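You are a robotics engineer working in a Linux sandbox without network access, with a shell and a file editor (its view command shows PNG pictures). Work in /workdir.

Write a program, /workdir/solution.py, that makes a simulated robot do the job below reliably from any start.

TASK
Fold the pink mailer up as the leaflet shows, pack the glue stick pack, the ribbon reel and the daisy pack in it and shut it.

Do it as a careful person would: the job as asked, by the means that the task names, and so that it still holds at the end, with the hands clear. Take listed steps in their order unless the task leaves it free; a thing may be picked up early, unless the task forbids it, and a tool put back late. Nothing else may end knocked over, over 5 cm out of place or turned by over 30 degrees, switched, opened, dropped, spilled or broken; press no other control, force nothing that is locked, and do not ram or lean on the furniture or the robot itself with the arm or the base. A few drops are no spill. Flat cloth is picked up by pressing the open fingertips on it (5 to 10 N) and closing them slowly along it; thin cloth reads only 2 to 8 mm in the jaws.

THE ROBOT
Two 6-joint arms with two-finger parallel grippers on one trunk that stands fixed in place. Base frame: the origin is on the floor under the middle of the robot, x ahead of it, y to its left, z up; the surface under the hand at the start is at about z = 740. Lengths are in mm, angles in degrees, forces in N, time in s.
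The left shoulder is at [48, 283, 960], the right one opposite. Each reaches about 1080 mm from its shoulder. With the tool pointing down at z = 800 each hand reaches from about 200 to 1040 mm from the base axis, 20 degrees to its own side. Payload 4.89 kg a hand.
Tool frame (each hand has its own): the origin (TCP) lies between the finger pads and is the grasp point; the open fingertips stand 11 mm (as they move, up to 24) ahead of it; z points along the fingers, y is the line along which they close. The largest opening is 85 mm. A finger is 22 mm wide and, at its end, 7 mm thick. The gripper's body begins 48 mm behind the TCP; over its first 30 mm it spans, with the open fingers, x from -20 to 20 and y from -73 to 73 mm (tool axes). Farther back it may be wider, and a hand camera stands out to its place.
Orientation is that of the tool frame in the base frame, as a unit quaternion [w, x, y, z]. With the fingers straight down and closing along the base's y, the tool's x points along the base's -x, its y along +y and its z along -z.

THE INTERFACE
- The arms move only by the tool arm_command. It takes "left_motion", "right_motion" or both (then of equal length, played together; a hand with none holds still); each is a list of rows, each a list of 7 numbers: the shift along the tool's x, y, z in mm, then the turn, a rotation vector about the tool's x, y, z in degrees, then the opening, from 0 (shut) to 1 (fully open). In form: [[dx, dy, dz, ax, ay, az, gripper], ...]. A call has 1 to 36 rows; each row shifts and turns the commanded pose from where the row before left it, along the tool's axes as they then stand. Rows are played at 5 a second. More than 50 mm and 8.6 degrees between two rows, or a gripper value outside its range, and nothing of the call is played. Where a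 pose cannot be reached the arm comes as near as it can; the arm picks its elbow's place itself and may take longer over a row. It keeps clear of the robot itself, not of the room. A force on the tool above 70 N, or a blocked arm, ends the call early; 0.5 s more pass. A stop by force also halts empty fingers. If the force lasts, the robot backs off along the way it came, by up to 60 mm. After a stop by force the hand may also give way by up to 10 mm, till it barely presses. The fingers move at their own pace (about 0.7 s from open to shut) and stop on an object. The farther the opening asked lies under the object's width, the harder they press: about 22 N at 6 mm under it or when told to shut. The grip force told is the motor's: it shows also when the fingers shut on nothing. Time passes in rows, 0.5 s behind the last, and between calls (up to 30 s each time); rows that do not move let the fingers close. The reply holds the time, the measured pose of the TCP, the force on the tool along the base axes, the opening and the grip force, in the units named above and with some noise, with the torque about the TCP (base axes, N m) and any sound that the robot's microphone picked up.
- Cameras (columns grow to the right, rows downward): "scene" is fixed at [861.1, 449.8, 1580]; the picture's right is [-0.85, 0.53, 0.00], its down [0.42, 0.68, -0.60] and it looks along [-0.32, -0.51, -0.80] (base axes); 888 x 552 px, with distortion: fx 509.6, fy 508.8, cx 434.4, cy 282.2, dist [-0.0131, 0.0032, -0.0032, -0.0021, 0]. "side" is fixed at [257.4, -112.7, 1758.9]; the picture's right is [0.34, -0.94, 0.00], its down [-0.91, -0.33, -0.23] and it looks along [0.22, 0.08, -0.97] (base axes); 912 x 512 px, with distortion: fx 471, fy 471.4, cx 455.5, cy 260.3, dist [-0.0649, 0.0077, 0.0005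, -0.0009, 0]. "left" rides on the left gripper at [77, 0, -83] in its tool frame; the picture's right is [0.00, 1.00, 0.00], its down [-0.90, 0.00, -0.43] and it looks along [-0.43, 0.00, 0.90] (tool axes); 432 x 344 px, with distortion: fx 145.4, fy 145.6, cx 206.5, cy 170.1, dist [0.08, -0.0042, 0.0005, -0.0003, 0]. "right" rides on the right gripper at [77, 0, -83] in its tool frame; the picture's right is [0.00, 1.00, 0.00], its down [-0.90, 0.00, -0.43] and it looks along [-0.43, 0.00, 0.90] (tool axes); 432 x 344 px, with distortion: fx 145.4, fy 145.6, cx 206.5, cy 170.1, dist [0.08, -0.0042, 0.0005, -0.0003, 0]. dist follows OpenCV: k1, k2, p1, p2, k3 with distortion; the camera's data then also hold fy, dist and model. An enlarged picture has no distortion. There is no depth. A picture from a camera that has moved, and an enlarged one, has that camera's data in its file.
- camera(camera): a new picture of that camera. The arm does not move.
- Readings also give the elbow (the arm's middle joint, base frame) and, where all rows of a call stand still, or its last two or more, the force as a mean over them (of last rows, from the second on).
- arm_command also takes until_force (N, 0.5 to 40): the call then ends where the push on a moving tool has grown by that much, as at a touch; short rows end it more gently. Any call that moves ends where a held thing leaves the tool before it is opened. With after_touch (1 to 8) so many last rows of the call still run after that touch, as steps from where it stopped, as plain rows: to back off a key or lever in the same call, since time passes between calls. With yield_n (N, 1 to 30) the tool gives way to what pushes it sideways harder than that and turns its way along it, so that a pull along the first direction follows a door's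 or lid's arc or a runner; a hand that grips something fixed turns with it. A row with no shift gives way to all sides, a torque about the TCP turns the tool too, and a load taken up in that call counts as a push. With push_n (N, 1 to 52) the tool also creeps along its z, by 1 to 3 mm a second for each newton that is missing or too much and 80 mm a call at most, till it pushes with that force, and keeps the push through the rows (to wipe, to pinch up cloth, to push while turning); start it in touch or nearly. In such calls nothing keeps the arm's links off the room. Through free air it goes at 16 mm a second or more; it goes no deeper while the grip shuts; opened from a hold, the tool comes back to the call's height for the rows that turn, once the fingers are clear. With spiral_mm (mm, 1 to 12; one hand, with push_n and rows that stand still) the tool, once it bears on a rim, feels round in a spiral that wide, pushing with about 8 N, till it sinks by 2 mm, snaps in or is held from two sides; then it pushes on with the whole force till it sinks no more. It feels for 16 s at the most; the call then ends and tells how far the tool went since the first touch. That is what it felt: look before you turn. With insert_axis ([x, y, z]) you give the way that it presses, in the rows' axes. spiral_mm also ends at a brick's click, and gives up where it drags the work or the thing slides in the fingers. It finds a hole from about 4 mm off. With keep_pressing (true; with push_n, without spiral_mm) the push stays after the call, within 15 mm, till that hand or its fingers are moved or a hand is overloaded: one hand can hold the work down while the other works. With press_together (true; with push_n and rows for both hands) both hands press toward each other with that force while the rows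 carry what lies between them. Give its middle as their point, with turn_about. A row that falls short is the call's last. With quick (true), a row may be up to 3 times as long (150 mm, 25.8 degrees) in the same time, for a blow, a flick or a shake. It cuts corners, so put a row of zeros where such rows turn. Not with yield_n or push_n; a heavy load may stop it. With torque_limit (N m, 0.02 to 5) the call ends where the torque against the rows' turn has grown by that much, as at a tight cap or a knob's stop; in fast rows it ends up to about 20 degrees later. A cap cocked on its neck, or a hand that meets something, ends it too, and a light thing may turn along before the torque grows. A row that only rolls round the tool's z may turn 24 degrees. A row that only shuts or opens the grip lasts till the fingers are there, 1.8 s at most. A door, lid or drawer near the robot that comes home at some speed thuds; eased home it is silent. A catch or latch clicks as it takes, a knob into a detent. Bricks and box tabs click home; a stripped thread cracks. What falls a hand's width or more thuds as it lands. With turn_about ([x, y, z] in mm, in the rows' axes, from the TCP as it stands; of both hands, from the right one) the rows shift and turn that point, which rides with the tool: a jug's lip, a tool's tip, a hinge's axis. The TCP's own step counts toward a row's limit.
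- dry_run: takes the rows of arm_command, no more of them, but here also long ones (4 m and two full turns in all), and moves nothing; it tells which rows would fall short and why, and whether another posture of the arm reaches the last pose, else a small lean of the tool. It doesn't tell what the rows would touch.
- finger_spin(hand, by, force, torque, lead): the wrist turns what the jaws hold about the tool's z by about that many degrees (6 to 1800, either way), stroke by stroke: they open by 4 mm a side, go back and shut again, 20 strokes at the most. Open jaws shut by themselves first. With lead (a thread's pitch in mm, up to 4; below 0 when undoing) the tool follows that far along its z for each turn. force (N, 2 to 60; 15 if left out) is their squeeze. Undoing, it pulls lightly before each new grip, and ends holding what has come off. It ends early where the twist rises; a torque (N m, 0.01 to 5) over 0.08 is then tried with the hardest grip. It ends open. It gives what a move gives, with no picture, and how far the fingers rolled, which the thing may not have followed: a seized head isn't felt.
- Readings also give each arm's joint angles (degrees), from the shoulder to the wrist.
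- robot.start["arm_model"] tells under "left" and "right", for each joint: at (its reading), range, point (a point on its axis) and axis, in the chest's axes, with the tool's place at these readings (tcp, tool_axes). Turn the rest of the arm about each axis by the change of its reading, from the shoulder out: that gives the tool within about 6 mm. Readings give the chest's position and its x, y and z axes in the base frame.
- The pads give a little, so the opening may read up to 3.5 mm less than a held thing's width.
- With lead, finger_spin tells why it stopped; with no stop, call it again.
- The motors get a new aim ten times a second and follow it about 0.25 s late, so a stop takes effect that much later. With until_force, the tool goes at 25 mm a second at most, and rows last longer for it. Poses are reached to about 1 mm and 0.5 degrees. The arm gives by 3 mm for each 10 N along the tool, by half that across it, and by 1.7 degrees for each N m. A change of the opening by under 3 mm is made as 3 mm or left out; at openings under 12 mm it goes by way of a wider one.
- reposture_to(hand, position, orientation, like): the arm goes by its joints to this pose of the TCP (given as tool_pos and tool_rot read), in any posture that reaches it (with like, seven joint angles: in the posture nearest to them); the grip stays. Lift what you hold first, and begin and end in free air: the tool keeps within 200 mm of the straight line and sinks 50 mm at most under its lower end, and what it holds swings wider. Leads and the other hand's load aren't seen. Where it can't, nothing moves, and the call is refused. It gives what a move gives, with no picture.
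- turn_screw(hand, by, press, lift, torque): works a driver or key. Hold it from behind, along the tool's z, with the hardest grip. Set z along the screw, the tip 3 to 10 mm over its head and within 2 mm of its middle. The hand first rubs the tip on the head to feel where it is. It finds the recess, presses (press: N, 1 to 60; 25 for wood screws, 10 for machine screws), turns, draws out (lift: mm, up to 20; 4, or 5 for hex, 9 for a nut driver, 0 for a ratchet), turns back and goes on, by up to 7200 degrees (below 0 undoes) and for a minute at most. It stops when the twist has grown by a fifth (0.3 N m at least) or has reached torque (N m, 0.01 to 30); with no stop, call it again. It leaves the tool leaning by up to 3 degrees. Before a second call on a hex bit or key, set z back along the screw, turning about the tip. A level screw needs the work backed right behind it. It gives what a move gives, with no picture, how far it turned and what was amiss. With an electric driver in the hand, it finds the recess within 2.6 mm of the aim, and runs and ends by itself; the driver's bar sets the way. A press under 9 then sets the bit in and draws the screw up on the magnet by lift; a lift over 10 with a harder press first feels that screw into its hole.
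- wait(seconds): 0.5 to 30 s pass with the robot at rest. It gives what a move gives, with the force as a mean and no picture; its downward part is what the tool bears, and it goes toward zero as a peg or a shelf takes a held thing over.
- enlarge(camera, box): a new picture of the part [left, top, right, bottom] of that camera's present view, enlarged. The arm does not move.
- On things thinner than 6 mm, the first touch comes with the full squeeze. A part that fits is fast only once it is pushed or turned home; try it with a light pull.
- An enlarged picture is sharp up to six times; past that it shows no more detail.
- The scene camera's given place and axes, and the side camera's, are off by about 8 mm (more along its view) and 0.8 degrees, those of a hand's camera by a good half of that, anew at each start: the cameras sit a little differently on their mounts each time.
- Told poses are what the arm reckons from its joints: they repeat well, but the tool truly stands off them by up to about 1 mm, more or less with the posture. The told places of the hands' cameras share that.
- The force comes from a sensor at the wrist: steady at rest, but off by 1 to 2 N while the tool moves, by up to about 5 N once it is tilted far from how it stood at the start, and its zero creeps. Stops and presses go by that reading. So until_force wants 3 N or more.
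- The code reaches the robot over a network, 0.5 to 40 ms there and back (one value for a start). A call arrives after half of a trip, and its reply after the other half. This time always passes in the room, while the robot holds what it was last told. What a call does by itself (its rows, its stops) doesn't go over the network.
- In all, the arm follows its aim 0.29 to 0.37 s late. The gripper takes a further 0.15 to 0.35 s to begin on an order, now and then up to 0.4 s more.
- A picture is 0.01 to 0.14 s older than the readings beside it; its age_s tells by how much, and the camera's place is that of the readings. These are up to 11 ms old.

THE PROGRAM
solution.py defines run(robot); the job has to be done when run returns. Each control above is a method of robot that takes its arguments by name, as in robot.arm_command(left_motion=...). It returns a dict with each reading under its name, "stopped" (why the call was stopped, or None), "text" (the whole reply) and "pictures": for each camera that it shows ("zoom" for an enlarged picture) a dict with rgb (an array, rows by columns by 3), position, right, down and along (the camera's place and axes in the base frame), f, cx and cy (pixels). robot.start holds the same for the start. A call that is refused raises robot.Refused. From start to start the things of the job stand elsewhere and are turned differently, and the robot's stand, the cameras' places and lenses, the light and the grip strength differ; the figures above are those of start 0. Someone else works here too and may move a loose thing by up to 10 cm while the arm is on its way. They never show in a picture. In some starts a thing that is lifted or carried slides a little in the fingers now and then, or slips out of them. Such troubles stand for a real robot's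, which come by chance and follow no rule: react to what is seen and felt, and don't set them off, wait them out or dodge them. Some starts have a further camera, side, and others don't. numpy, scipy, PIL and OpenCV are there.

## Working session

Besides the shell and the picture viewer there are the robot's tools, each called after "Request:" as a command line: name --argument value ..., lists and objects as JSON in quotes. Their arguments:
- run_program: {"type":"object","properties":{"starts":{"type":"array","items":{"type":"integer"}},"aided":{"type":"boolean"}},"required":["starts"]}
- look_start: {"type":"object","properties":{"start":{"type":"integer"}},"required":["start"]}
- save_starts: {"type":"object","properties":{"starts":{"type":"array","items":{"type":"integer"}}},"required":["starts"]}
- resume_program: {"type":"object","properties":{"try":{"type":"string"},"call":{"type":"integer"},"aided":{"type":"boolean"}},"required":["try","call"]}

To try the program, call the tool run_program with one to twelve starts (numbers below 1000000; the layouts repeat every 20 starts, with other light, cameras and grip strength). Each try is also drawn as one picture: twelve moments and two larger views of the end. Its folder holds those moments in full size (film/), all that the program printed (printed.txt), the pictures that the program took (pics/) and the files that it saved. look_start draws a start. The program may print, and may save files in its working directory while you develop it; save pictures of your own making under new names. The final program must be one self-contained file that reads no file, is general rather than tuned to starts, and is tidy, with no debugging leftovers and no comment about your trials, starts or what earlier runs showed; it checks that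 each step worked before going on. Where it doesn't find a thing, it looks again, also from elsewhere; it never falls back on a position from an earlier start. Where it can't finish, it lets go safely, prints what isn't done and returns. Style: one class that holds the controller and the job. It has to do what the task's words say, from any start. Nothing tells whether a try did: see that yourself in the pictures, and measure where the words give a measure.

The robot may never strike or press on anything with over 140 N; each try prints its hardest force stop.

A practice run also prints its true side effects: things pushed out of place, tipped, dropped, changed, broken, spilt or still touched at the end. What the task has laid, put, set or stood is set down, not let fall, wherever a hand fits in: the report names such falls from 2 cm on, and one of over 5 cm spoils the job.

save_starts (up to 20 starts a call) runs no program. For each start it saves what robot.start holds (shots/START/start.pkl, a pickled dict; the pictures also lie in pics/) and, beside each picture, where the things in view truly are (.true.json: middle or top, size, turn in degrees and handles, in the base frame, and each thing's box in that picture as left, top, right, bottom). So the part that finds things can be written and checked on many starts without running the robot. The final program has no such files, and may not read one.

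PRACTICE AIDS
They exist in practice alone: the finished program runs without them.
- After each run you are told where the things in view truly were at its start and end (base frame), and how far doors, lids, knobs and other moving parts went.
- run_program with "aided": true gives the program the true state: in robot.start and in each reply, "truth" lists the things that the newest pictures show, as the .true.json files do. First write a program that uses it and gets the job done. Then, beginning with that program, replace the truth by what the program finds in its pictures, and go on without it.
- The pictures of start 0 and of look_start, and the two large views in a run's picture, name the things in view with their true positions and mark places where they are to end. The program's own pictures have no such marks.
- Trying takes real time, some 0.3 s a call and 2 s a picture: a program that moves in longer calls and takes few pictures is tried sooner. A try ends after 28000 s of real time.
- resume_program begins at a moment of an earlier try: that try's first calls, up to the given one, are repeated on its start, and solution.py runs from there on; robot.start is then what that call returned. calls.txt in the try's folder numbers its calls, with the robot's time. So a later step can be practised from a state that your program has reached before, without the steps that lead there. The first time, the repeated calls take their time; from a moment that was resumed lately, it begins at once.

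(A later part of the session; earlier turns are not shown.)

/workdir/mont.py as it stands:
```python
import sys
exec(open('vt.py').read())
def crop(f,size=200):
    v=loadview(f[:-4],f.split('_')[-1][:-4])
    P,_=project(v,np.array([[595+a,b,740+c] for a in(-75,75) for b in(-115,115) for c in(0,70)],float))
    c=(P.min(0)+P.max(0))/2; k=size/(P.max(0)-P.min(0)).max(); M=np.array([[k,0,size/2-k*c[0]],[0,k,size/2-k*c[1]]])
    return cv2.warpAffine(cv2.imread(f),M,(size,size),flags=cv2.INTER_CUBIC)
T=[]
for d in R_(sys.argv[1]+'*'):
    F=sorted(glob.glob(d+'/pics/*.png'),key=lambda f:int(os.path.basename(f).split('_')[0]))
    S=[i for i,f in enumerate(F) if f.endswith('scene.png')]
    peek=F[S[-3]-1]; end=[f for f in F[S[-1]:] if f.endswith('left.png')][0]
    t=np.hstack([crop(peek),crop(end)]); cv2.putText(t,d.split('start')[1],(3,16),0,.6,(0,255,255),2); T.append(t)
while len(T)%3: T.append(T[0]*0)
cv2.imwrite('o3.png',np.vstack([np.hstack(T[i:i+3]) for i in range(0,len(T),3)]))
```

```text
truly, at the start (base frame, mm): pink mailer middle [707.0, -147.0, 741.0], turned -10.0 degrees; glue stick pack middle [600.0, 288.0, 748.0], turned 42.0 degrees; pink mailer inside top [708.0, -143.0, 743.0], turned -10.0 degrees; ribbon reel middle [669.0, -322.0, 749.0], turned 20.0 degrees; daisy pack middle [562.0, -275.0, 749.0], turned 92.0 degrees; pink mailer left lid wing middle [628.0, 44.0, 741.0], turned to 0.0 degrees (shut 90.0, open 0.0); pink mailer left back ear middle [603.0, -41.0, 741.0], turned to 0.0 degrees (shut 90.0, open 0.0); pink mailer tuck flap middle [750.0, 107.0, 741.0], turned to -0.0 degrees (shut 90.0, open 0.0); pink mailer left front ear middle [574.0, -212.0, 741.0], turned to -0.0 degrees (shut 90.0, open 0.0); pink mailer front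 wall middle [692.0, -233.0, 741.0], turned to 0.0 degrees (shut 90.0, open 0.0); pink mailer lid middle [736.0, 25.0, 741.0], turned to -0.0 degrees (shut 90.0, open 0.0); pink mailer left inner wall middle [511.0, -113.0, 741.0], turned to 0.0 degrees (shut 90.0, open 0.0); pink mailer left wall top middle [545.0, -119.0, 741.0], turned to 0.0 degrees (shut 90.0, open 0.0); pink mailer back wall middle [722.0, -60.0, 741.0], turned to -0.0 degrees (shut 90.0, open 0.0); pink mailer left outer wall middle [579.0, -125.0, 741.0], turned to -0.0 degrees (shut 90.0, open 0.0); pink mailer right front ear middle [811.0, -252.0, 741.0], turned to -0.0 degrees (shut 90.0, open 0.0)
truly, at the end (base frame, mm): pink mailer left wall top middle [597.0, 96.0, 804.0], turned to 92.8 degrees (shut 90.0, open 0.0); pink mailer right wall top middle [595.0, -94.0, 805.0], turned to 89.0 degrees (shut 90.0, open 0.0); pink mailer left outer wall middle [597.0, 100.0, 773.0], turned to 89.6 degrees (shut 90.0, open 0.0); pink mailer right outer wall middle [595.0, -97.0, 773.0], turned to 89.6 degrees (shut 90.0, open 0.0); pink mailer left inner wall middle [597.0, 93.0, 773.0], turned to 86.6 degrees (shut 90.0, open 0.0); pink mailer left lid wing middle [598.0, 89.0, 779.0], turned to 89.0 degrees (shut 90.0, open 0.0); pink mailer right inner wall middle [595.0, -90.0, 774.0], turned to 90.4 degrees (shut 90.0, open 0.0); pink mailer front wall middle [540.0, 2.0, 773.0], turned to 89.3 degrees (shut 90.0, open 0.0)
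truly, parts that move: pink mailer left lid wing turns from 90 (shut) to 0 (open) degrees: 0 at the start, 0 to 96.2 on the way, 89 at the end; pink mailer left back ear turns from 90 (shut) to 0 (open) degrees: 0 at the start, -58.4 to 159.3 on the way, 89.5 at the end; pink mailer tuck flap turns from 90 (shut) to 0 (open) degrees: -0 at the start, -2.4 to 127.6 on the way, 88.3 at the end; pink mailer left front ear turns from 90 (shut) to 0 (open) degrees: -0 at the start, -0 to 165.1 on the way, 89.5 at the end; pink mailer front wall turns from 90 (shut) to 0 (open) degrees: 0 at the start, 0 to 90.6 on the way, 89.3 at the end; pink mailer lid turns from 90 (shut) to 0 (open) degrees: -0 at the start, -50.8 to 91.4 on the way, 91.3 at the end; pink mailer left inner wall turns from 90 (shut) to 0 (open) degrees: 0 at the start, 0 to 109.3 on the way, 86.6 at the end; pink mailer left wall top turns from 90 (shut) to 0 (open) degrees: 0 at the start, 0 to 99.1 on the way, 92.8 at the end
Trouble: the daisy pack slipped from the fingers
The mailer is folded, packed and shut.

start 705: the program ran to its end; ended at 580 s after 300 calls; force stops 0; side effects: none; picture: runs/075_start705/film.png
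truly, at the start (base frame, mm): pink mailer middle [525.0, -74.0, 741.0], turned -25.0 degrees; glue stick pack middle [471.0, 274.0, 748.0], turned 81.0 degrees; pink mailer inside top [527.0, -70.0, 743.0], turned -25.0 degrees; ribbon reel middle [449.0, -244.0, 749.0], turned -103.0 degrees; daisy pack middle [652.0, -322.0, 749.0], turned -125.0 degrees; pink mailer lid middle [598.0, 85.0, 741.0], turned to -0.0 degrees (shut 90.0, open 0.0); pink mailer tuck flap middle [633.0, 160.0, 741.0], turned to -0.0 degrees (shut 90.0, open 0.0); pink mailer right lid wing middle [698.0, 39.0, 741.0], turned to 0.0 degrees (shut 90.0, open 0.0); pink mailer back wall middle [562.0, 6.0, 741.0], turned to -0.0 degrees (shut 90.0, open 0.0); pink mailer left lid wing middle [498.0, 131.0, 741.0], turned to 0.0 degrees (shut 90.0, open 0.0); pink mailer right back ear middle [670.0, -45.0, 741.0], turned to 0.0 degrees (shut 90.0, open 0.0); pink mailer left back ear middle [452.0, 55.0, 741.0], turned to 0.0 degrees (shut 90.0, open 0.0); pink mailer right outer wall middle [643.0, -128.0, 741.0], turned to -0.0 degrees (shut 90.0, open 0.0); pink mailer right wall top middle [675.0, -143.0, 741.0], turned to 0.0 degrees (shut 90.0, open 0.0); pink mailer left outer wall middle [407.0, -19.0, 741.0], turned to -0.0 degrees (shut 90.0, open 0.0); leaflet middle [952.0, -26.0, 873.0], turned -89.0 degrees
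truly, at the end (base frame, mm): pink mailer right wall top middle [594.0, -96.0, 805.0], turned to 87.3 degrees (shut 90.0, open 0.0); pink mailer left wall top middle [597.0, 94.0, 804.0], turned to 91.1 degrees (shut 90.0, open 0.0); pink mailer right outer wall middle [594.0, -100.0, 773.0], turned to 89.6 degrees (shut 90.0, open 0.0); pink mailer left outer wall middle [597.0, 97.0, 773.0], turned to 89.6 degrees (shut 90.0, open 0.0); pink mailer right inner wall middle [594.0, -93.0, 774.0], turned to 92.2 degrees (shut 90.0, open 0.0); pink mailer right lid wing middle [595.0, -89.0, 779.0], turned to 88.9 degrees (shut 90.0, open 0.0); pink mailer left inner wall middle [597.0, 90.0, 773.0], turned to 88.3 degrees (shut 90.0, open 0.0); pink mailer left lid wing middle [598.0, 86.0, 779.0], turned to 89.0 degrees (shut 90.0, open 0.0)
truly, parts that move: pink mailer lid turns from 90 (shut) to 0 (open) degrees: -0 at the start, -49.9 to 91.4 on the way, 91.4 at the end; pink mailer tuck flap turns from 90 (shut) to 0 (open) degrees: -0 at the start, -1.9 to 122.2 on the way, 88.2 at the end; pink mailer right lid wing turns from 90 (shut) to 0 (open) degrees: 0 at the start, -4.7 to 95.4 on the way, 88.9 at the end; pink mailer back wall turns from 90 (shut) to 0 (open) degrees: -0 at the start, -0.2 to 154.6 on the way, 91 at the end; pink mailer left lid wing turns from 90 (shut) to 0 (open) degrees: 0 at the start, 0 to 95.7 on the way, 89 at the end; pink mailer right back ear turns from 90 (shut) to 0 (open) degrees: 0 at the start, -53.7 to 160.9 on the way, 89.5 at the end; pink mailer left back ear turns from 90 (shut) to 0 (open) degrees: 0 at the start, -53.7 to 161 on the way, 89.5 at the end; pink mailer right outer wall turns from 90 (shut)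 to 0 (open) degrees: -0 at the start, -0 to 90.4 on the way, 89.6 at the end
The mailer is folded, packed and shut.

start 709: the program ran to its end; ended at 579 s after 323 calls; force stops 0; side effects: none; picture: runs/075_start709/film.png
truly, at the start (base frame, mm): pink mailer middle [716.0, 31.0, 741.0], turned 99.0 degrees; glue stick pack middle [545.0, 285.0, 748.0], turned -11.0 degrees; pink mailer inside top [712.0, 30.0, 743.0], turned 99.0 degrees; ribbon reel middle [520.0, -181.0, 749.0], turned 65.0 degrees; daisy pack middle [711.0, -318.0, 749.0], turned -34.0 degrees; pink mailer right back ear middle [612.0, 136.0, 741.0], turned to 0.0 degrees (shut 90.0, open 0.0); pink mailer right inner wall middle [685.0, 227.0, 741.0], turned to 0.0 degrees (shut 90.0, open 0.0); pink mailer right wall top middle [690.0, 194.0, 741.0], turned to 0.0 degrees (shut 90.0, open 0.0); pink mailer right outer wall middle [696.0, 159.0, 741.0], turned to -0.0 degrees (shut 90.0, open 0.0); pink mailer right lid wing middle [526.0, 112.0, 741.0], turned to 0.0 degrees (shut 90.0, open 0.0); pink mailer right front ear middle [783.0, 163.0, 741.0], turned to -0.0 degrees (shut 90.0, open 0.0); pink mailer back wall middle [629.0, 17.0, 741.0], turned to -0.0 degrees (shut 90.0, open 0.0); pink mailer lid middle [544.0, 3.0, 741.0], turned to -0.0 degrees (shut 90.0, open 0.0); pink mailer left inner wall middle [748.0, -166.0, 741.0], turned to 0.0 degrees (shut 90.0, open 0.0); pink mailer left wall top middle [742.0, -132.0, 741.0], turned to 0.0 degrees (shut 90.0, open 0.0); pink mailer tuck flap middle [462.0, -10.0, 741.0], turned to -0.0 degrees (shut 90.0, open 0.0)
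truly, at the end (base frame, mm): pink mailer right wall top middle [596.0, -95.0, 804.0], turned to 92.4 degrees (shut 90.0, open 0.0); pink mailer left wall top middle [598.0, 95.0, 805.0], turned to 89.4 degrees (shut 90.0, open 0.0); pink mailer right outer wall middle [596.0, -98.0, 773.0], turned to 89.6 degrees (shut 90.0, open 0.0); pink mailer left outer wall middle [598.0, 99.0, 773.0], turned to 89.6 degrees (shut 90.0, open 0.0); pink mailer right inner wall middle [596.0, -91.0, 773.0], turned to 86.9 degrees (shut 90.0, open 0.0); pink mailer right lid wing middle [597.0, -87.0, 779.0], turned to 89.0 degrees (shut 90.0, open 0.0); pink mailer left inner wall middle [598.0, 92.0, 774.0], turned to 90.0 degrees (shut 90.0, open 0.0); pink mailer left lid wing middle [599.0, 88.0, 779.0], turned to 89.0 degrees (shut 90.0, open 0.0)
truly, parts that move: pink mailer right back ear turns from 90 (shut) to 0 (open) degrees: 0 at the start, -55.4 to 159.9 on the way, 89.5 at the end; pink mailer right inner wall turns from 90 (shut) to 0 (open) degrees: 0 at the start, 0 to 108.9 on the way, 86.9 at the end; pink mailer right wall top turns from 90 (shut) to 0 (open) degrees: 0 at the start, 0 to 98.8 on the way, 92.4 at the end; pink mailer right outer wall turns from 90 (shut) to 0 (open) degrees: -0 at the start, -0.4 to 90.4 on the way, 89.6 at the end; pink mailer right lid wing turns from 90 (shut) to 0 (open) degrees: 0 at the start, -0.1 to 95.6 on the way, 89 at the end; pink mailer right front ear turns from 90 (shut) to 0 (open) degrees: -0 at the start, -0 to 162.2 on the way, 89.5 at the end; pink mailer back wall turns from 90 (shut) to 0 (open) degrees: -0 at the start, -0.2 to 155.1 on the way, 91 at the end; pink mailer lid turns from 90 (shut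) to 0 (open) degrees: -0 at the start, -50.1 to 91.5 on the way, 91.5 at the end
The mailer is folded, packed and shut.

start 713: the program ran to its end; ended at 591 s after 308 calls; force stops 0; side effects: none; picture: runs/075_start713/film.png
truly, at the start (base frame, mm): pink mailer middle [528.0, 73.0, 741.0], turned -73.0 degrees; glue stick pack middle [628.0, 407.0, 748.0], turned -49.0 degrees; pink mailer inside top [532.0, 74.0, 743.0], turned -73.0 degrees; ribbon reel middle [659.0, -320.0, 749.0], turned -141.0 degrees; daisy pack middle [807.0, -140.0, 749.0], turned 93.0 degrees; pink mailer right inner wall middle [588.0, -117.0, 741.0], turned to 0.0 degrees (shut 90.0, open 0.0); pink mailer right wall top middle [577.0, -84.0, 741.0], turned to 0.0 degrees (shut 90.0, open 0.0); pink mailer left lid wing middle [662.0, 231.0, 741.0], turned to 0.0 degrees (shut 90.0, open 0.0); pink mailer right outer wall middle [567.0, -51.0, 741.0], turned to -0.0 degrees (shut 90.0, open 0.0); pink mailer right back ear middle [647.0, -15.0, 741.0], turned to 0.0 degrees (shut 90.0, open 0.0); pink mailer left back ear middle [575.0, 214.0, 741.0], turned to 0.0 degrees (shut 90.0, open 0.0); pink mailer right lid wing middle [728.0, 20.0, 741.0], turned to 0.0 degrees (shut 90.0, open 0.0); pink mailer right front ear middle [481.0, -67.0, 741.0], turned to -0.0 degrees (shut 90.0, open 0.0); pink mailer left inner wall middle [469.0, 263.0, 741.0], turned to 0.0 degrees (shut 90.0, open 0.0); pink mailer left wall top middle [479.0, 230.0, 741.0], turned to 0.0 degrees (shut 90.0, open 0.0); pink mailer left outer wall middle [489.0, 197.0, 741.0], turned to -0.0 degrees (shut 90.0, open 0.0)
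truly, at the end (base frame, mm): pink mailer right wall top middle [591.0, -104.0, 805.0], turned to 89.9 degrees (shut 90.0, open 0.0); pink mailer left wall top middle [595.0, 86.0, 804.0], turned to 92.7 degrees (shut 90.0, open 0.0); pink mailer right outer wall middle [591.0, -107.0, 773.0], turned to 89.6 degrees (shut 90.0, open 0.0); pink mailer right inner wall middle [591.0, -100.0, 774.0], turned to 89.5 degrees (shut 90.0, open 0.0); pink mailer left outer wall middle [595.0, 90.0, 773.0], turned to 89.6 degrees (shut 90.0, open 0.0); pink mailer left inner wall middle [595.0, 82.0, 773.0], turned to 86.7 degrees (shut 90.0, open 0.0); pink mailer left lid wing middle [596.0, 78.0, 779.0], turned to 89.0 degrees (shut 90.0, open 0.0); pink mailer lid middle [593.0, -9.0, 802.0], turned to 91.3 degrees (shut 90.0, open 0.0); pink mailer front wall middle [536.0, -8.0, 773.0], turned to 89.3 degrees (shut 90.0, open 0.0)
truly, parts that move: pink mailer right inner wall turns from 90 (shut) to 0 (open) degrees: 0 at the start, 0 to 105.3 on the way, 89.5 at the end; pink mailer right wall top turns from 90 (shut) to 0 (open) degrees: 0 at the start, 0 to 99.6 on the way, 89.9 at the end; pink mailer left lid wing turns from 90 (shut) to 0 (open) degrees: 0 at the start, 0 to 94.3 on the way, 89 at the end; pink mailer right outer wall turns from 90 (shut) to 0 (open) degrees: -0 at the start, -0 to 90.4 on the way, 89.6 at the end; pink mailer right back ear turns from 90 (shut) to 0 (open) degrees: 0 at the start, -55.7 to 159.9 on the way, 89.5 at the end; pink mailer left back ear turns from 90 (shut) to 0 (open) degrees: 0 at the start, -55.7 to 161.8 on the way, 89.5 at the end; pink mailer right lid wing turns from 90 (shut) to 0 (open) degrees: 0 at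 the start, -6.2 to 96.3 on the way, 89 at the end; pink mailer right front ear turns from 90 (shut) to 0 (open) degrees: -0 at the start, -0 to 161.2 on the way, 89.5 at the end
The mailer is folded, packed and shut.

start 715: the program ran to its end; ended at 584 s after 324 calls; force stops 1, the hardest at 70 N; side effects: none; picture: runs/075_start715/film.png
truly, at the start (base frame, mm): pink mailer middle [609.0, -27.0, 741.0], turned 121.0 degrees; glue stick pack middle [594.0, 276.0, 748.0], turned 127.0 degrees; pink mailer inside top [605.0, -29.0, 743.0], turned 121.0 degrees; ribbon reel middle [604.0, -444.0, 749.0], turned 118.0 degrees; daisy pack middle [651.0, -302.0, 749.0], turned 98.0 degrees; pink mailer left lid wing middle [515.0, -211.0, 741.0], turned to 0.0 degrees (shut 90.0, open 0.0); pink mailer right outer wall middle [542.0, 85.0, 741.0], turned to -0.0 degrees (shut 90.0, open 0.0); pink mailer right wall top middle [524.0, 115.0, 741.0], turned to 0.0 degrees (shut 90.0, open 0.0); pink mailer right inner wall middle [507.0, 144.0, 741.0], turned to 0.0 degrees (shut 90.0, open 0.0); pink mailer right front ear middle [622.0, 121.0, 741.0], turned to -0.0 degrees (shut 90.0, open 0.0); pink mailer right back ear middle [473.0, 32.0, 741.0], turned to 0.0 degrees (shut 90.0, open 0.0); pink mailer left back ear middle [596.0, -174.0, 741.0], turned to 0.0 degrees (shut 90.0, open 0.0); pink mailer front wall middle [684.0, 18.0, 741.0], turned to 0.0 degrees (shut 90.0, open 0.0); pink mailer tuck flap middle [388.0, -159.0, 741.0], turned to -0.0 degrees (shut 90.0, open 0.0); pink mailer back wall middle [533.0, -72.0, 741.0], turned to -0.0 degrees (shut 90.0, open 0.0); pink mailer lid middle [459.0, -116.0, 741.0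], turned to -0.0 degrees (shut 90.0, open 0.0)
truly, at the end (base frame, mm): pink mailer right wall top middle [595.0, -102.0, 805.0], turned to 89.7 degrees (shut 90.0, open 0.0); pink mailer left wall top middle [600.0, 88.0, 804.0], turned to 92.3 degrees (shut 90.0, open 0.0); pink mailer right outer wall middle [595.0, -105.0, 773.0], turned to 89.6 degrees (shut 90.0, open 0.0); pink mailer right inner wall middle [595.0, -98.0, 774.0], turned to 89.7 degrees (shut 90.0, open 0.0); pink mailer right lid wing middle [596.0, -94.0, 779.0], turned to 89.0 degrees (shut 90.0, open 0.0); pink mailer left outer wall middle [600.0, 92.0, 773.0], turned to 89.6 degrees (shut 90.0, open 0.0); pink mailer left inner wall middle [600.0, 85.0, 773.0], turned to 87.1 degrees (shut 90.0, open 0.0); pink mailer front wall middle [540.0, -5.0, 773.0], turned to 89.3 degrees (shut 90.0, open 0.0); pink mailer lid middle [598.0, -7.0, 802.0], turned to 91.4 degrees (shut 90.0, open 0.0)
truly, parts that move: pink mailer left lid wing turns from 90 (shut) to 0 (open) degrees: 0 at the start, -5 to 93.3 on the way, 89 at the end; pink mailer right outer wall turns from 90 (shut) to 0 (open) degrees: -0 at the start, -0 to 90.4 on the way, 89.6 at the end; pink mailer right wall top turns from 90 (shut) to 0 (open) degrees: 0 at the start, 0 to 99.1 on the way, 89.7 at the end; pink mailer right inner wall turns from 90 (shut) to 0 (open) degrees: 0 at the start, 0 to 103.9 on the way, 89.7 at the end; pink mailer right front ear turns from 90 (shut) to 0 (open) degrees: -0 at the start, -0 to 163.4 on the way, 89.5 at the end; pink mailer right back ear turns from 90 (shut) to 0 (open) degrees: 0 at the start, -59 to 156.4 on the way, 89.5 at the end; pink mailer left back ear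 turns from 90 (shut) to 0 (open) degrees: 0 at the start, -59 to 158 on the way, 89.5 at the end; pink mailer front wall turns from 90 (shut) to 0 (open) degrees: 0 at the start, 0 to 90.2 on the way, 89.3 at the end
Trouble: stopped in row 2 (right hand): the force on the tool passed its limit at 70 N (the readings are from after the stop); the commanded pose is now the measured one
The mailer is folded, packed and shut.

start 716: the program ran to its end; ended at 584 s after 303 calls; force stops 0; side effects: none; picture: runs/075_start716/film.png
truly, at the start (base frame, mm): pink mailer middle [491.0, -43.0, 741.0], turned -107.0 degrees; glue stick pack middle [477.0, 254.0, 748.0], turned -17.0 degrees; pink mailer inside top [495.0, -44.0, 743.0], turned -107.0 degrees; ribbon reel middle [428.0, -323.0, 749.0], turned -149.0 degrees; daisy pack middle [660.0, -399.0, 749.0], turned 12.0 degrees; pink mailer left inner wall middle [548.0, 147.0, 741.0], turned to 0.0 degrees (shut 90.0, open 0.0); pink mailer left wall top middle [539.0, 115.0, 741.0], turned to 0.0 degrees (shut 90.0, open 0.0); pink mailer left outer wall middle [528.0, 81.0, 741.0], turned to -0.0 degrees (shut 90.0, open 0.0); pink mailer left front ear middle [443.0, 97.0, 741.0], turned to -0.0 degrees (shut 90.0, open 0.0); pink mailer left back ear middle [609.0, 47.0, 741.0], turned to 0.0 degrees (shut 90.0, open 0.0); pink mailer right inner wall middle [433.0, -234.0, 741.0], turned to 0.0 degrees (shut 90.0, open 0.0); pink mailer right back ear middle [539.0, -183.0, 741.0], turned to 0.0 degrees (shut 90.0, open 0.0); pink mailer right wall top middle [443.0, -201.0, 741.0], turned to 0.0 degrees (shut 90.0, open 0.0); pink mailer right lid wing middle [626.0,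 -199.0, 741.0], turned to 0.0 degrees (shut 90.0, open 0.0); pink mailer right outer wall middle [453.0, -168.0, 741.0], turned to -0.0 degrees (shut 90.0, open 0.0); pink mailer left lid wing middle [690.0, 12.0, 741.0], turned to 0.0 degrees (shut 90.0, open 0.0)
truly, at the end (base frame, mm): pink mailer left wall top middle [592.0, 98.0, 804.0], turned to 91.6 degrees (shut 90.0, open 0.0); pink mailer right wall top middle [591.0, -93.0, 805.0], turned to 88.2 degrees (shut 90.0, open 0.0); pink mailer left outer wall middle [592.0, 101.0, 773.0], turned to 89.6 degrees (shut 90.0, open 0.0); pink mailer right outer wall middle [591.0, -96.0, 773.0], turned to 89.6 degrees (shut 90.0, open 0.0); pink mailer left inner wall middle [592.0, 94.0, 773.0], turned to 87.8 degrees (shut 90.0, open 0.0); pink mailer left lid wing middle [593.0, 90.0, 779.0], turned to 89.0 degrees (shut 90.0, open 0.0); pink mailer right inner wall middle [591.0, -89.0, 774.0], turned to 91.2 degrees (shut 90.0, open 0.0); pink mailer front wall middle [534.0, 3.0, 773.0], turned to 89.2 degrees (shut 90.0, open 0.0); pink mailer lid middle [592.0, 2.0, 802.0], turned to 91.2 degrees (shut 90.0, open 0.0)
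truly, parts that move: pink mailer left inner wall turns from 90 (shut) to 0 (open) degrees: 0 at the start, 0 to 110.1 on the way, 87.8 at the end; pink mailer left wall top turns from 90 (shut) to 0 (open) degrees: 0 at the start, 0 to 99.5 on the way, 91.6 at the end; pink mailer left outer wall turns from 90 (shut) to 0 (open) degrees: -0 at the start, -0 to 90.4 on the way, 89.6 at the end; pink mailer left front ear turns from 90 (shut) to 0 (open) degrees: -0 at the start, -0 to 164 on the way, 89.5 at the end; pink mailer left back ear turns from 90 (shut) to 0 (open) degrees: 0 at the start, -57.6 to 157.6 on the way, 89.5 at the end; pink mailer right inner wall turns from 90 (shut) to 0 (open) degrees: 0 at the start, 0 to 110.6 on the way, 91.2 at the end; pink mailer right back ear turns from 90 (shut) to 0 (open) degrees: 0 at the start, -57.6 to 157.4 on the way, 89.5 at the end; pink mailer right wall top turns from 90 (shut) to 0 (open) degrees: 0 at the start, 0 to 99.3 on the way, 88.2 at the end
The mailer is folded, packed and shut.

start 718: the program ran to its end; ended at 577 s after 316 calls; force stops 0; side effects: none; picture: runs/075_start718/film.png
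truly, at the start (base frame, mm): pink mailer middle [673.0, 109.0, 741.0], turned 24.0 degrees; glue stick pack middle [554.0, 516.0, 748.0], turned -17.0 degrees; pink mailer inside top [671.0, 112.0, 743.0], turned 24.0 degrees; ribbon reel middle [574.0, -320.0, 749.0], turned -141.0 degrees; daisy pack middle [609.0, -175.0, 749.0], turned 130.0 degrees; pink mailer left lid wing middle [501.0, 223.0, 741.0], turned to 0.0 degrees (shut 90.0, open 0.0); pink mailer lid middle [601.0, 268.0, 741.0], turned to -0.0 degrees (shut 90.0, open 0.0); pink mailer tuck flap middle [568.0, 344.0, 741.0], turned to -0.0 degrees (shut 90.0, open 0.0); pink mailer left back ear middle [528.0, 139.0, 741.0], turned to 0.0 degrees (shut 90.0, open 0.0); pink mailer back wall middle [637.0, 189.0, 741.0], turned to -0.0 degrees (shut 90.0, open 0.0); pink mailer right lid wing middle [702.0, 313.0, 741.0], turned to 0.0 degrees (shut 90.0, open 0.0); pink mailer left front ear middle [599.0, -19.0, 741.0], turned to -0.0 degrees (shut 90.0, open 0.0); pink mailer left outer wall middle [554.0, 56.0, 741.0], turned to -0.0 degrees (shut 90.0, open 0.0); pink mailer right back ear middle [747.0, 237.0, 741.0], turned to 0.0 degrees (shut 90.0, open 0.0); pink mailer left wall top middle [522.0, 41.0, 741.0], turned to -0.0 degrees (shut 90.0, open 0.0); pink mailer left inner wall middle [491.0, 27.0, 741.0], turned to 0.0 degrees (shut 90.0, open 0.0)
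truly, at the end (base frame, mm): pink mailer right wall top middle [604.0, -98.0, 805.0], turned to 89.2 degrees (shut 90.0, open 0.0); pink mailer left wall top middle [602.0, 93.0, 804.0], turned to 92.9 degrees (shut 90.0, open 0.0); pink mailer right outer wall middle [604.0, -101.0, 773.0], turned to 89.6 degrees (shut 90.0, open 0.0); pink mailer left outer wall middle [602.0, 96.0, 773.0], turned to 89.6 degrees (shut 90.0, open 0.0); pink mailer right inner wall middle [604.0, -94.0, 774.0], turned to 90.2 degrees (shut 90.0, open 0.0); pink mailer right lid wing middle [605.0, -90.0, 779.0], turned to 89.0 degrees (shut 90.0, open 0.0); pink mailer left inner wall middle [602.0, 89.0, 773.0], turned to 86.4 degrees (shut 90.0, open 0.0)
truly, parts that move: pink mailer left lid wing turns from 90 (shut) to 0 (open) degrees: 0 at the start, -0.1 to 95.5 on the way, 89 at the end; pink mailer lid turns from 90 (shut) to 0 (open) degrees: -0 at the start, -48.6 to 91.4 on the way, 91.4 at the end; pink mailer tuck flap turns from 90 (shut) to 0 (open) degrees: -0 at the start, -2.5 to 117.8 on the way, 88.1 at the end; pink mailer left back ear turns from 90 (shut) to 0 (open) degrees: 0 at the start, -58.2 to 162.8 on the way, 89.5 at the end; pink mailer back wall turns from 90 (shut) to 0 (open) degrees: -0 at the start, -0.2 to 155.9 on the way, 91 at the end; pink mailer right lid wing turns from 90 (shut) to 0 (open) degrees: 0 at the start, -5.8 to 96.2 on the way, 89 at the end; pink mailer left front ear turns from 90 (shut) to 0 (open) degrees: -0 at the start, -0 to 160.8 on the way, 89.5 at the end; pink mailer left outer wall turns from 90 (shut) to 0 (open) degrees: -0 at the start, -0.6 to 90.4 on the way, 89.6 at the end
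The mailer is folded, packed and shut.

start 719: the program ran to its end; ended at 614 s after 325 calls; force stops 0; side effects: none; picture: runs/075_start719/film.png
truly, at the start (base frame, mm): pink mailer middle [677.0, 47.0, 741.0], turned -72.0 degrees; glue stick pack middle [687.0, 349.0, 748.0], turned 138.0 degrees; pink mailer inside top [681.0, 48.0, 743.0], turned -72.0 degrees; ribbon reel middle [729.0, -264.0, 749.0], turned 59.0 degrees; daisy pack middle [937.0, -144.0, 749.0], turned 165.0 degrees; pink mailer left inner wall middle [614.0, 236.0, 741.0], turned to 0.0 degrees (shut 90.0, open 0.0); pink mailer left wall top middle [625.0, 203.0, 741.0], turned to 0.0 degrees (shut 90.0, open 0.0); pink mailer left outer wall middle [636.0, 170.0, 741.0], turned to -0.0 degrees (shut 90.0, open 0.0); pink mailer left back ear middle [721.0, 188.0, 741.0], turned to 0.0 degrees (shut 90.0, open 0.0); pink mailer left front ear middle [557.0, 133.0, 741.0], turned to -0.0 degrees (shut 90.0, open 0.0); pink mailer left lid wing middle [808.0, 206.0, 741.0], turned to 0.0 degrees (shut 90.0, open 0.0); pink mailer right front ear middle [632.0, -95.0, 741.0], turned to -0.0 degrees (shut 90.0, open 0.0); pink mailer back wall middle [760.0, 74.0, 741.0], turned to -0.0 degrees (shut 90.0, open 0.0); pink mailer right inner wall middle [740.0, -142.0, 741.0], turned to 0.0 degrees (shut 90.0, open 0.0); pink mailer right wall top middle [729.0, -110.0, 741.0], turned to 0.0 degrees (shut 90.0, open 0.0); pink mailer lid middle [842.0, 102.0, 741.0], turned to -0.0 degrees (shut 90.0, open 0.0)
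truly, at the end (base frame, mm): pink mailer left wall top middle [599.0, 95.0, 804.0], turned to 90.7 degrees (shut 90.0, open 0.0); pink mailer right wall top middle [604.0, -96.0, 805.0], turned to 87.3 degrees (shut 90.0, open 0.0); pink mailer left outer wall middle [599.0, 98.0, 773.0], turned to 89.6 degrees (shut 90.0, open 0.0); pink mailer right outer wall middle [604.0, -99.0, 773.0], turned to 89.6 degrees (shut 90.0, open 0.0); pink mailer left inner wall middle [600.0, 91.0, 773.0], turned to 88.6 degrees (shut 90.0, open 0.0); pink mailer left lid wing middle [601.0, 87.0, 779.0], turned to 89.0 degrees (shut 90.0, open 0.0); pink mailer right inner wall middle [604.0, -92.0, 774.0], turned to 92.1 degrees (shut 90.0, open 0.0); pink mailer right lid wing middle [605.0, -88.0, 779.0], turned to 89.0 degrees (shut 90.0, open 0.0)
truly, parts that move: pink mailer left inner wall turns from 90 (shut) to 0 (open) degrees: 0 at the start, 0 to 111.1 on the way, 88.6 at the end; pink mailer left wall top turns from 90 (shut) to 0 (open) degrees: 0 at the start, 0 to 99 on the way, 90.7 at the end; pink mailer left outer wall turns from 90 (shut) to 0 (open) degrees: -0 at the start, -0 to 90.4 on the way, 89.6 at the end; pink mailer left back ear turns from 90 (shut) to 0 (open) degrees: 0 at the start, -55.6 to 155.2 on the way, 89.5 at the end; pink mailer left front ear turns from 90 (shut) to 0 (open) degrees: -0 at the start, -0 to 164.4 on the way, 89.5 at the end; pink mailer left lid wing turns from 90 (shut) to 0 (open) degrees: 0 at the start, 0 to 96.3 on the way, 89 at the end; pink mailer right front ear turns from 90 (shut) to 0 (open) degrees: -0 at the start, -0 to 163 on the way, 89.5 at the end; pink mailer back wall turns from 90 (shut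) to 0 (open) degrees: -0 at the start, -0.3 to 155.2 on the way, 91.2 at the end
The mailer is folded, packed and shut.

start 727: the program ran to its end; ended at 549 s after 300 calls; force stops 0; side effects: none; picture: runs/075_start727/film.png
truly, at the start (base frame, mm): pink mailer middle [736.0, -194.0, 741.0], turned -6.0 degrees; glue stick pack middle [640.0, 143.0, 748.0], turned 139.0 degrees; pink mailer inside top [737.0, -190.0, 743.0], turned -6.0 degrees; ribbon reel middle [617.0, -401.0, 749.0], turned -20.0 degrees; daisy pack middle [757.0, -413.0, 749.0], turned -13.0 degrees; pink mailer left lid wing middle [646.0, -8.0, 741.0], turned to 0.0 degrees (shut 90.0, open 0.0); pink mailer left front ear middle [607.0, -267.0, 741.0], turned to -0.0 degrees (shut 90.0, open 0.0); pink mailer left back ear middle [627.0, -95.0, 741.0], turned to 0.0 degrees (shut 90.0, open 0.0); pink mailer tuck flap middle [765.0, 61.0, 741.0], turned to -0.0 degrees (shut 90.0, open 0.0); pink mailer lid middle [756.0, -21.0, 741.0], turned to -0.0 degrees (shut 90.0, open 0.0); pink mailer front wall middle [727.0, -281.0, 741.0], turned to 0.0 degrees (shut 90.0, open 0.0); pink mailer left inner wall middle [538.0, -172.0, 741.0], turned to 0.0 degrees (shut 90.0, open 0.0); pink mailer left wall top middle [572.0, -176.0, 741.0], turned to -0.0 degrees (shut 90.0, open 0.0); pink mailer back wall middle [746.0, -107.0, 741.0], turned to -0.0 degrees (shut 90.0, open 0.0); pink mailer left outer wall middle [607.0, -180.0, 741.0], turned to -0.0 degrees (shut 90.0, open 0.0)
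truly, at the end (base frame, mm): pink mailer right wall top middle [610.0, -100.0, 805.0], turned to 88.3 degrees (shut 90.0, open 0.0); pink mailer left wall top middle [609.0, 91.0, 804.0], turned to 91.1 degrees (shut 90.0, open 0.0); pink mailer right outer wall middle [610.0, -103.0, 773.0], turned to 89.6 degrees (shut 90.0, open 0.0); pink mailer right inner wall middle [610.0, -96.0, 774.0], turned to 91.1 degrees (shut 90.0, open 0.0); pink mailer right lid wing middle [611.0, -92.0, 779.0], turned to 89.0 degrees (shut 90.0, open 0.0); pink mailer left outer wall middle [609.0, 94.0, 773.0], turned to 89.6 degrees (shut 90.0, open 0.0); pink mailer left inner wall middle [609.0, 87.0, 773.0], turned to 88.3 degrees (shut 90.0, open 0.0); pink mailer left lid wing middle [610.0, 83.0, 779.0], turned to 89.0 degrees (shut 90.0, open 0.0)
truly, parts that move: pink mailer left lid wing turns from 90 (shut) to 0 (open) degrees: 0 at the start, 0 to 95.7 on the way, 89 at the end; pink mailer left front ear turns from 90 (shut) to 0 (open) degrees: -0 at the start, -0 to 163.1 on the way, 89.5 at the end; pink mailer left back ear turns from 90 (shut) to 0 (open) degrees: 0 at the start, -55.1 to 160.8 on the way, 89.5 at the end; pink mailer tuck flap turns from 90 (shut) to 0 (open) degrees: -0 at the start, -2 to 126.3 on the way, 88.2 at the end; pink mailer lid turns from 90 (shut) to 0 (open) degrees: -0 at the start, -49.6 to 91.4 on the way, 91.4 at the end; pink mailer front wall turns from 90 (shut) to 0 (open) degrees: 0 at the start, 0 to 89.9 on the way, 89.3 at the end; pink mailer left inner wall turns from 90 (shut) to 0 (open) degrees: 0 at the start, 0 to 111 on the way, 88.3 at the end; pink mailer left wall top turns from 90 (shut) to 0 (open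) degrees: -0 at the start, -0 to 99.1 on the way, 91.1 at the end
The mailer is folded, packed and shut.
```

```bash
cd /workdir && timeout 300 python3 mont.py 075; cut -c1-160 runs/075_start715/calls.txt | head -125 | awk '{printf "%s:%s:%s  ", $1,$2,substr($4,1,3)} END{print ""}'
```

```text
1:12.5:arm  2:12.5:cam  3:12.5:cam  4:12.6:cam  5:12.6:cam  6:16.1:arm  7:16.1:cam  8:16.2:cam  9:16.2:cam  10:16.3:cam  11:25.9:arm  12:28.1:arm  13:28.1:cam  14:30.1:arm  15:30.1:cam  16:31.7:arm  17:33.2:arm  18:35.4:arm  19:36.5:arm  20:37.5:arm  21:38.4:arm  22:40.0:arm  23:41.8:arm  24:43.5:arm  25:46.1:arm  26:49.1:arm  27:49.1:cam  28:51.7:arm  29:51.7:cam  30:54.2:arm  31:55.7:arm  32:57.9:arm  33:58.9:arm  34:60.6:arm  35:61.4:arm  36:63.1:arm  37:64.7:arm  38:66.3:arm  39:69.3:arm  40:72.7:arm  41:72.8:cam  42:72.8:cam  43:72.8:cam  44:72.8:cam  45:75.2:arm  46:77.0:arm  47:78.8:arm  48:79.7:arm  49:81.3:arm  50:83.1:arm  51:86.1:arm  52:90.8:arm  53:90.8:cam  54:90.8:cam  55:90.9:cam  56:90.9:cam  57:94.4:arm  58:94.4:cam  59:94.5:cam  60:94.5:cam  61:94.5:cam  62:99.1:arm  63:102.6:arm  64:102.6:cam  65:102.7:cam  66:102.7:cam  67:102.7:cam  68:105.2:arm  69:107.0:arm  70:108.8:arm  71:110.6:arm  72:110.6:cam  73:110.7:cam  74:110.7:cam  75:110.7:cam  76:119.3:arm  77:120.9:arm  78:122.5:arm  79:123.6:arm  80:125.6:arm  81:128.6:arm  82:130.4:arm  83:133.0:arm  84:137.7:arm  85:139.7:arm  86:142.2:arm  87:143.6:arm  88:146.4:arm  89:149.5:arm  90:149.5:cam  91:149.5:cam  92:149.6:cam  93:149.6:cam  94:155.4:arm  95:160.1:arm  96:161.1:arm  97:162.5:arm  98:164.3:arm  99:165.3:arm  100:169.2:arm  101:170.4:arm  102:172.2:arm  103:178.5:arm  104:179.9:arm  105:179.9:cam  106:180.0:cam  107:180.0:cam  108:180.0:cam  109:185.0:arm  110:186.2:arm  111:187.8:arm  112:190.7:arm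  113:194.5:arm  114:197.3:arm  115:198.9:arm  116:200.3:arm  117:201.8:arm  118:222.2:wai  119:224.9:arm  120:227.5:arm  121:231.7:arm  122:231.7:cam  123:231.8:cam  124:231.8:cam  125:231.8:cam  
```

View /workdir/o3.png

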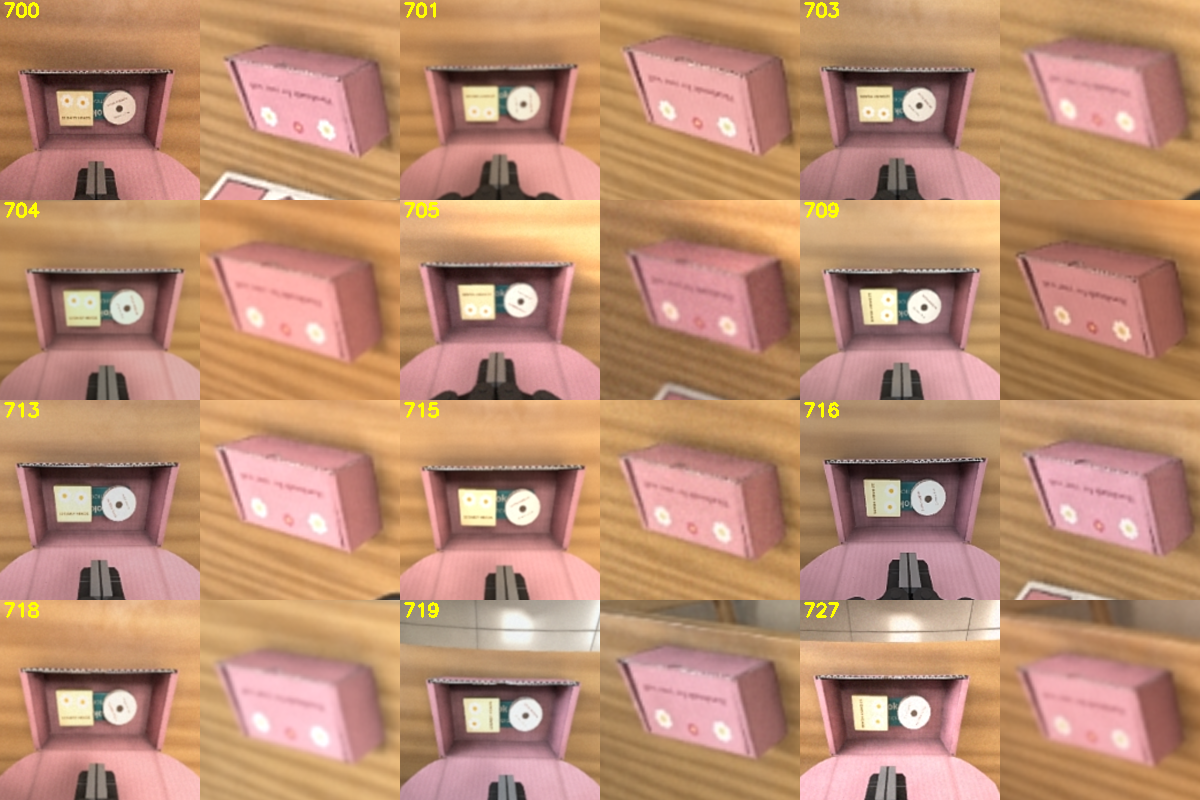

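```bash
cd /workdir && cmp solution.py runs/075_start727/solution.py && echo "identical to the tried file" && python3 -m py_compile solution.py && tail -4 solution.py && grep -h . runs/075_start*/printed.txt | cut -c1-110 | sort | uniq -c
```

```text
identical to the tried file


def run(robot):
    MailerJob(robot).run()
     12 The mailer is folded, packed and shut.
      1 Trouble: stopped in row 2 (right hand): the force on the tool passed its limit at 70 N (the readings are from 
      1 Trouble: the daisy pack slipped from the fingers
```

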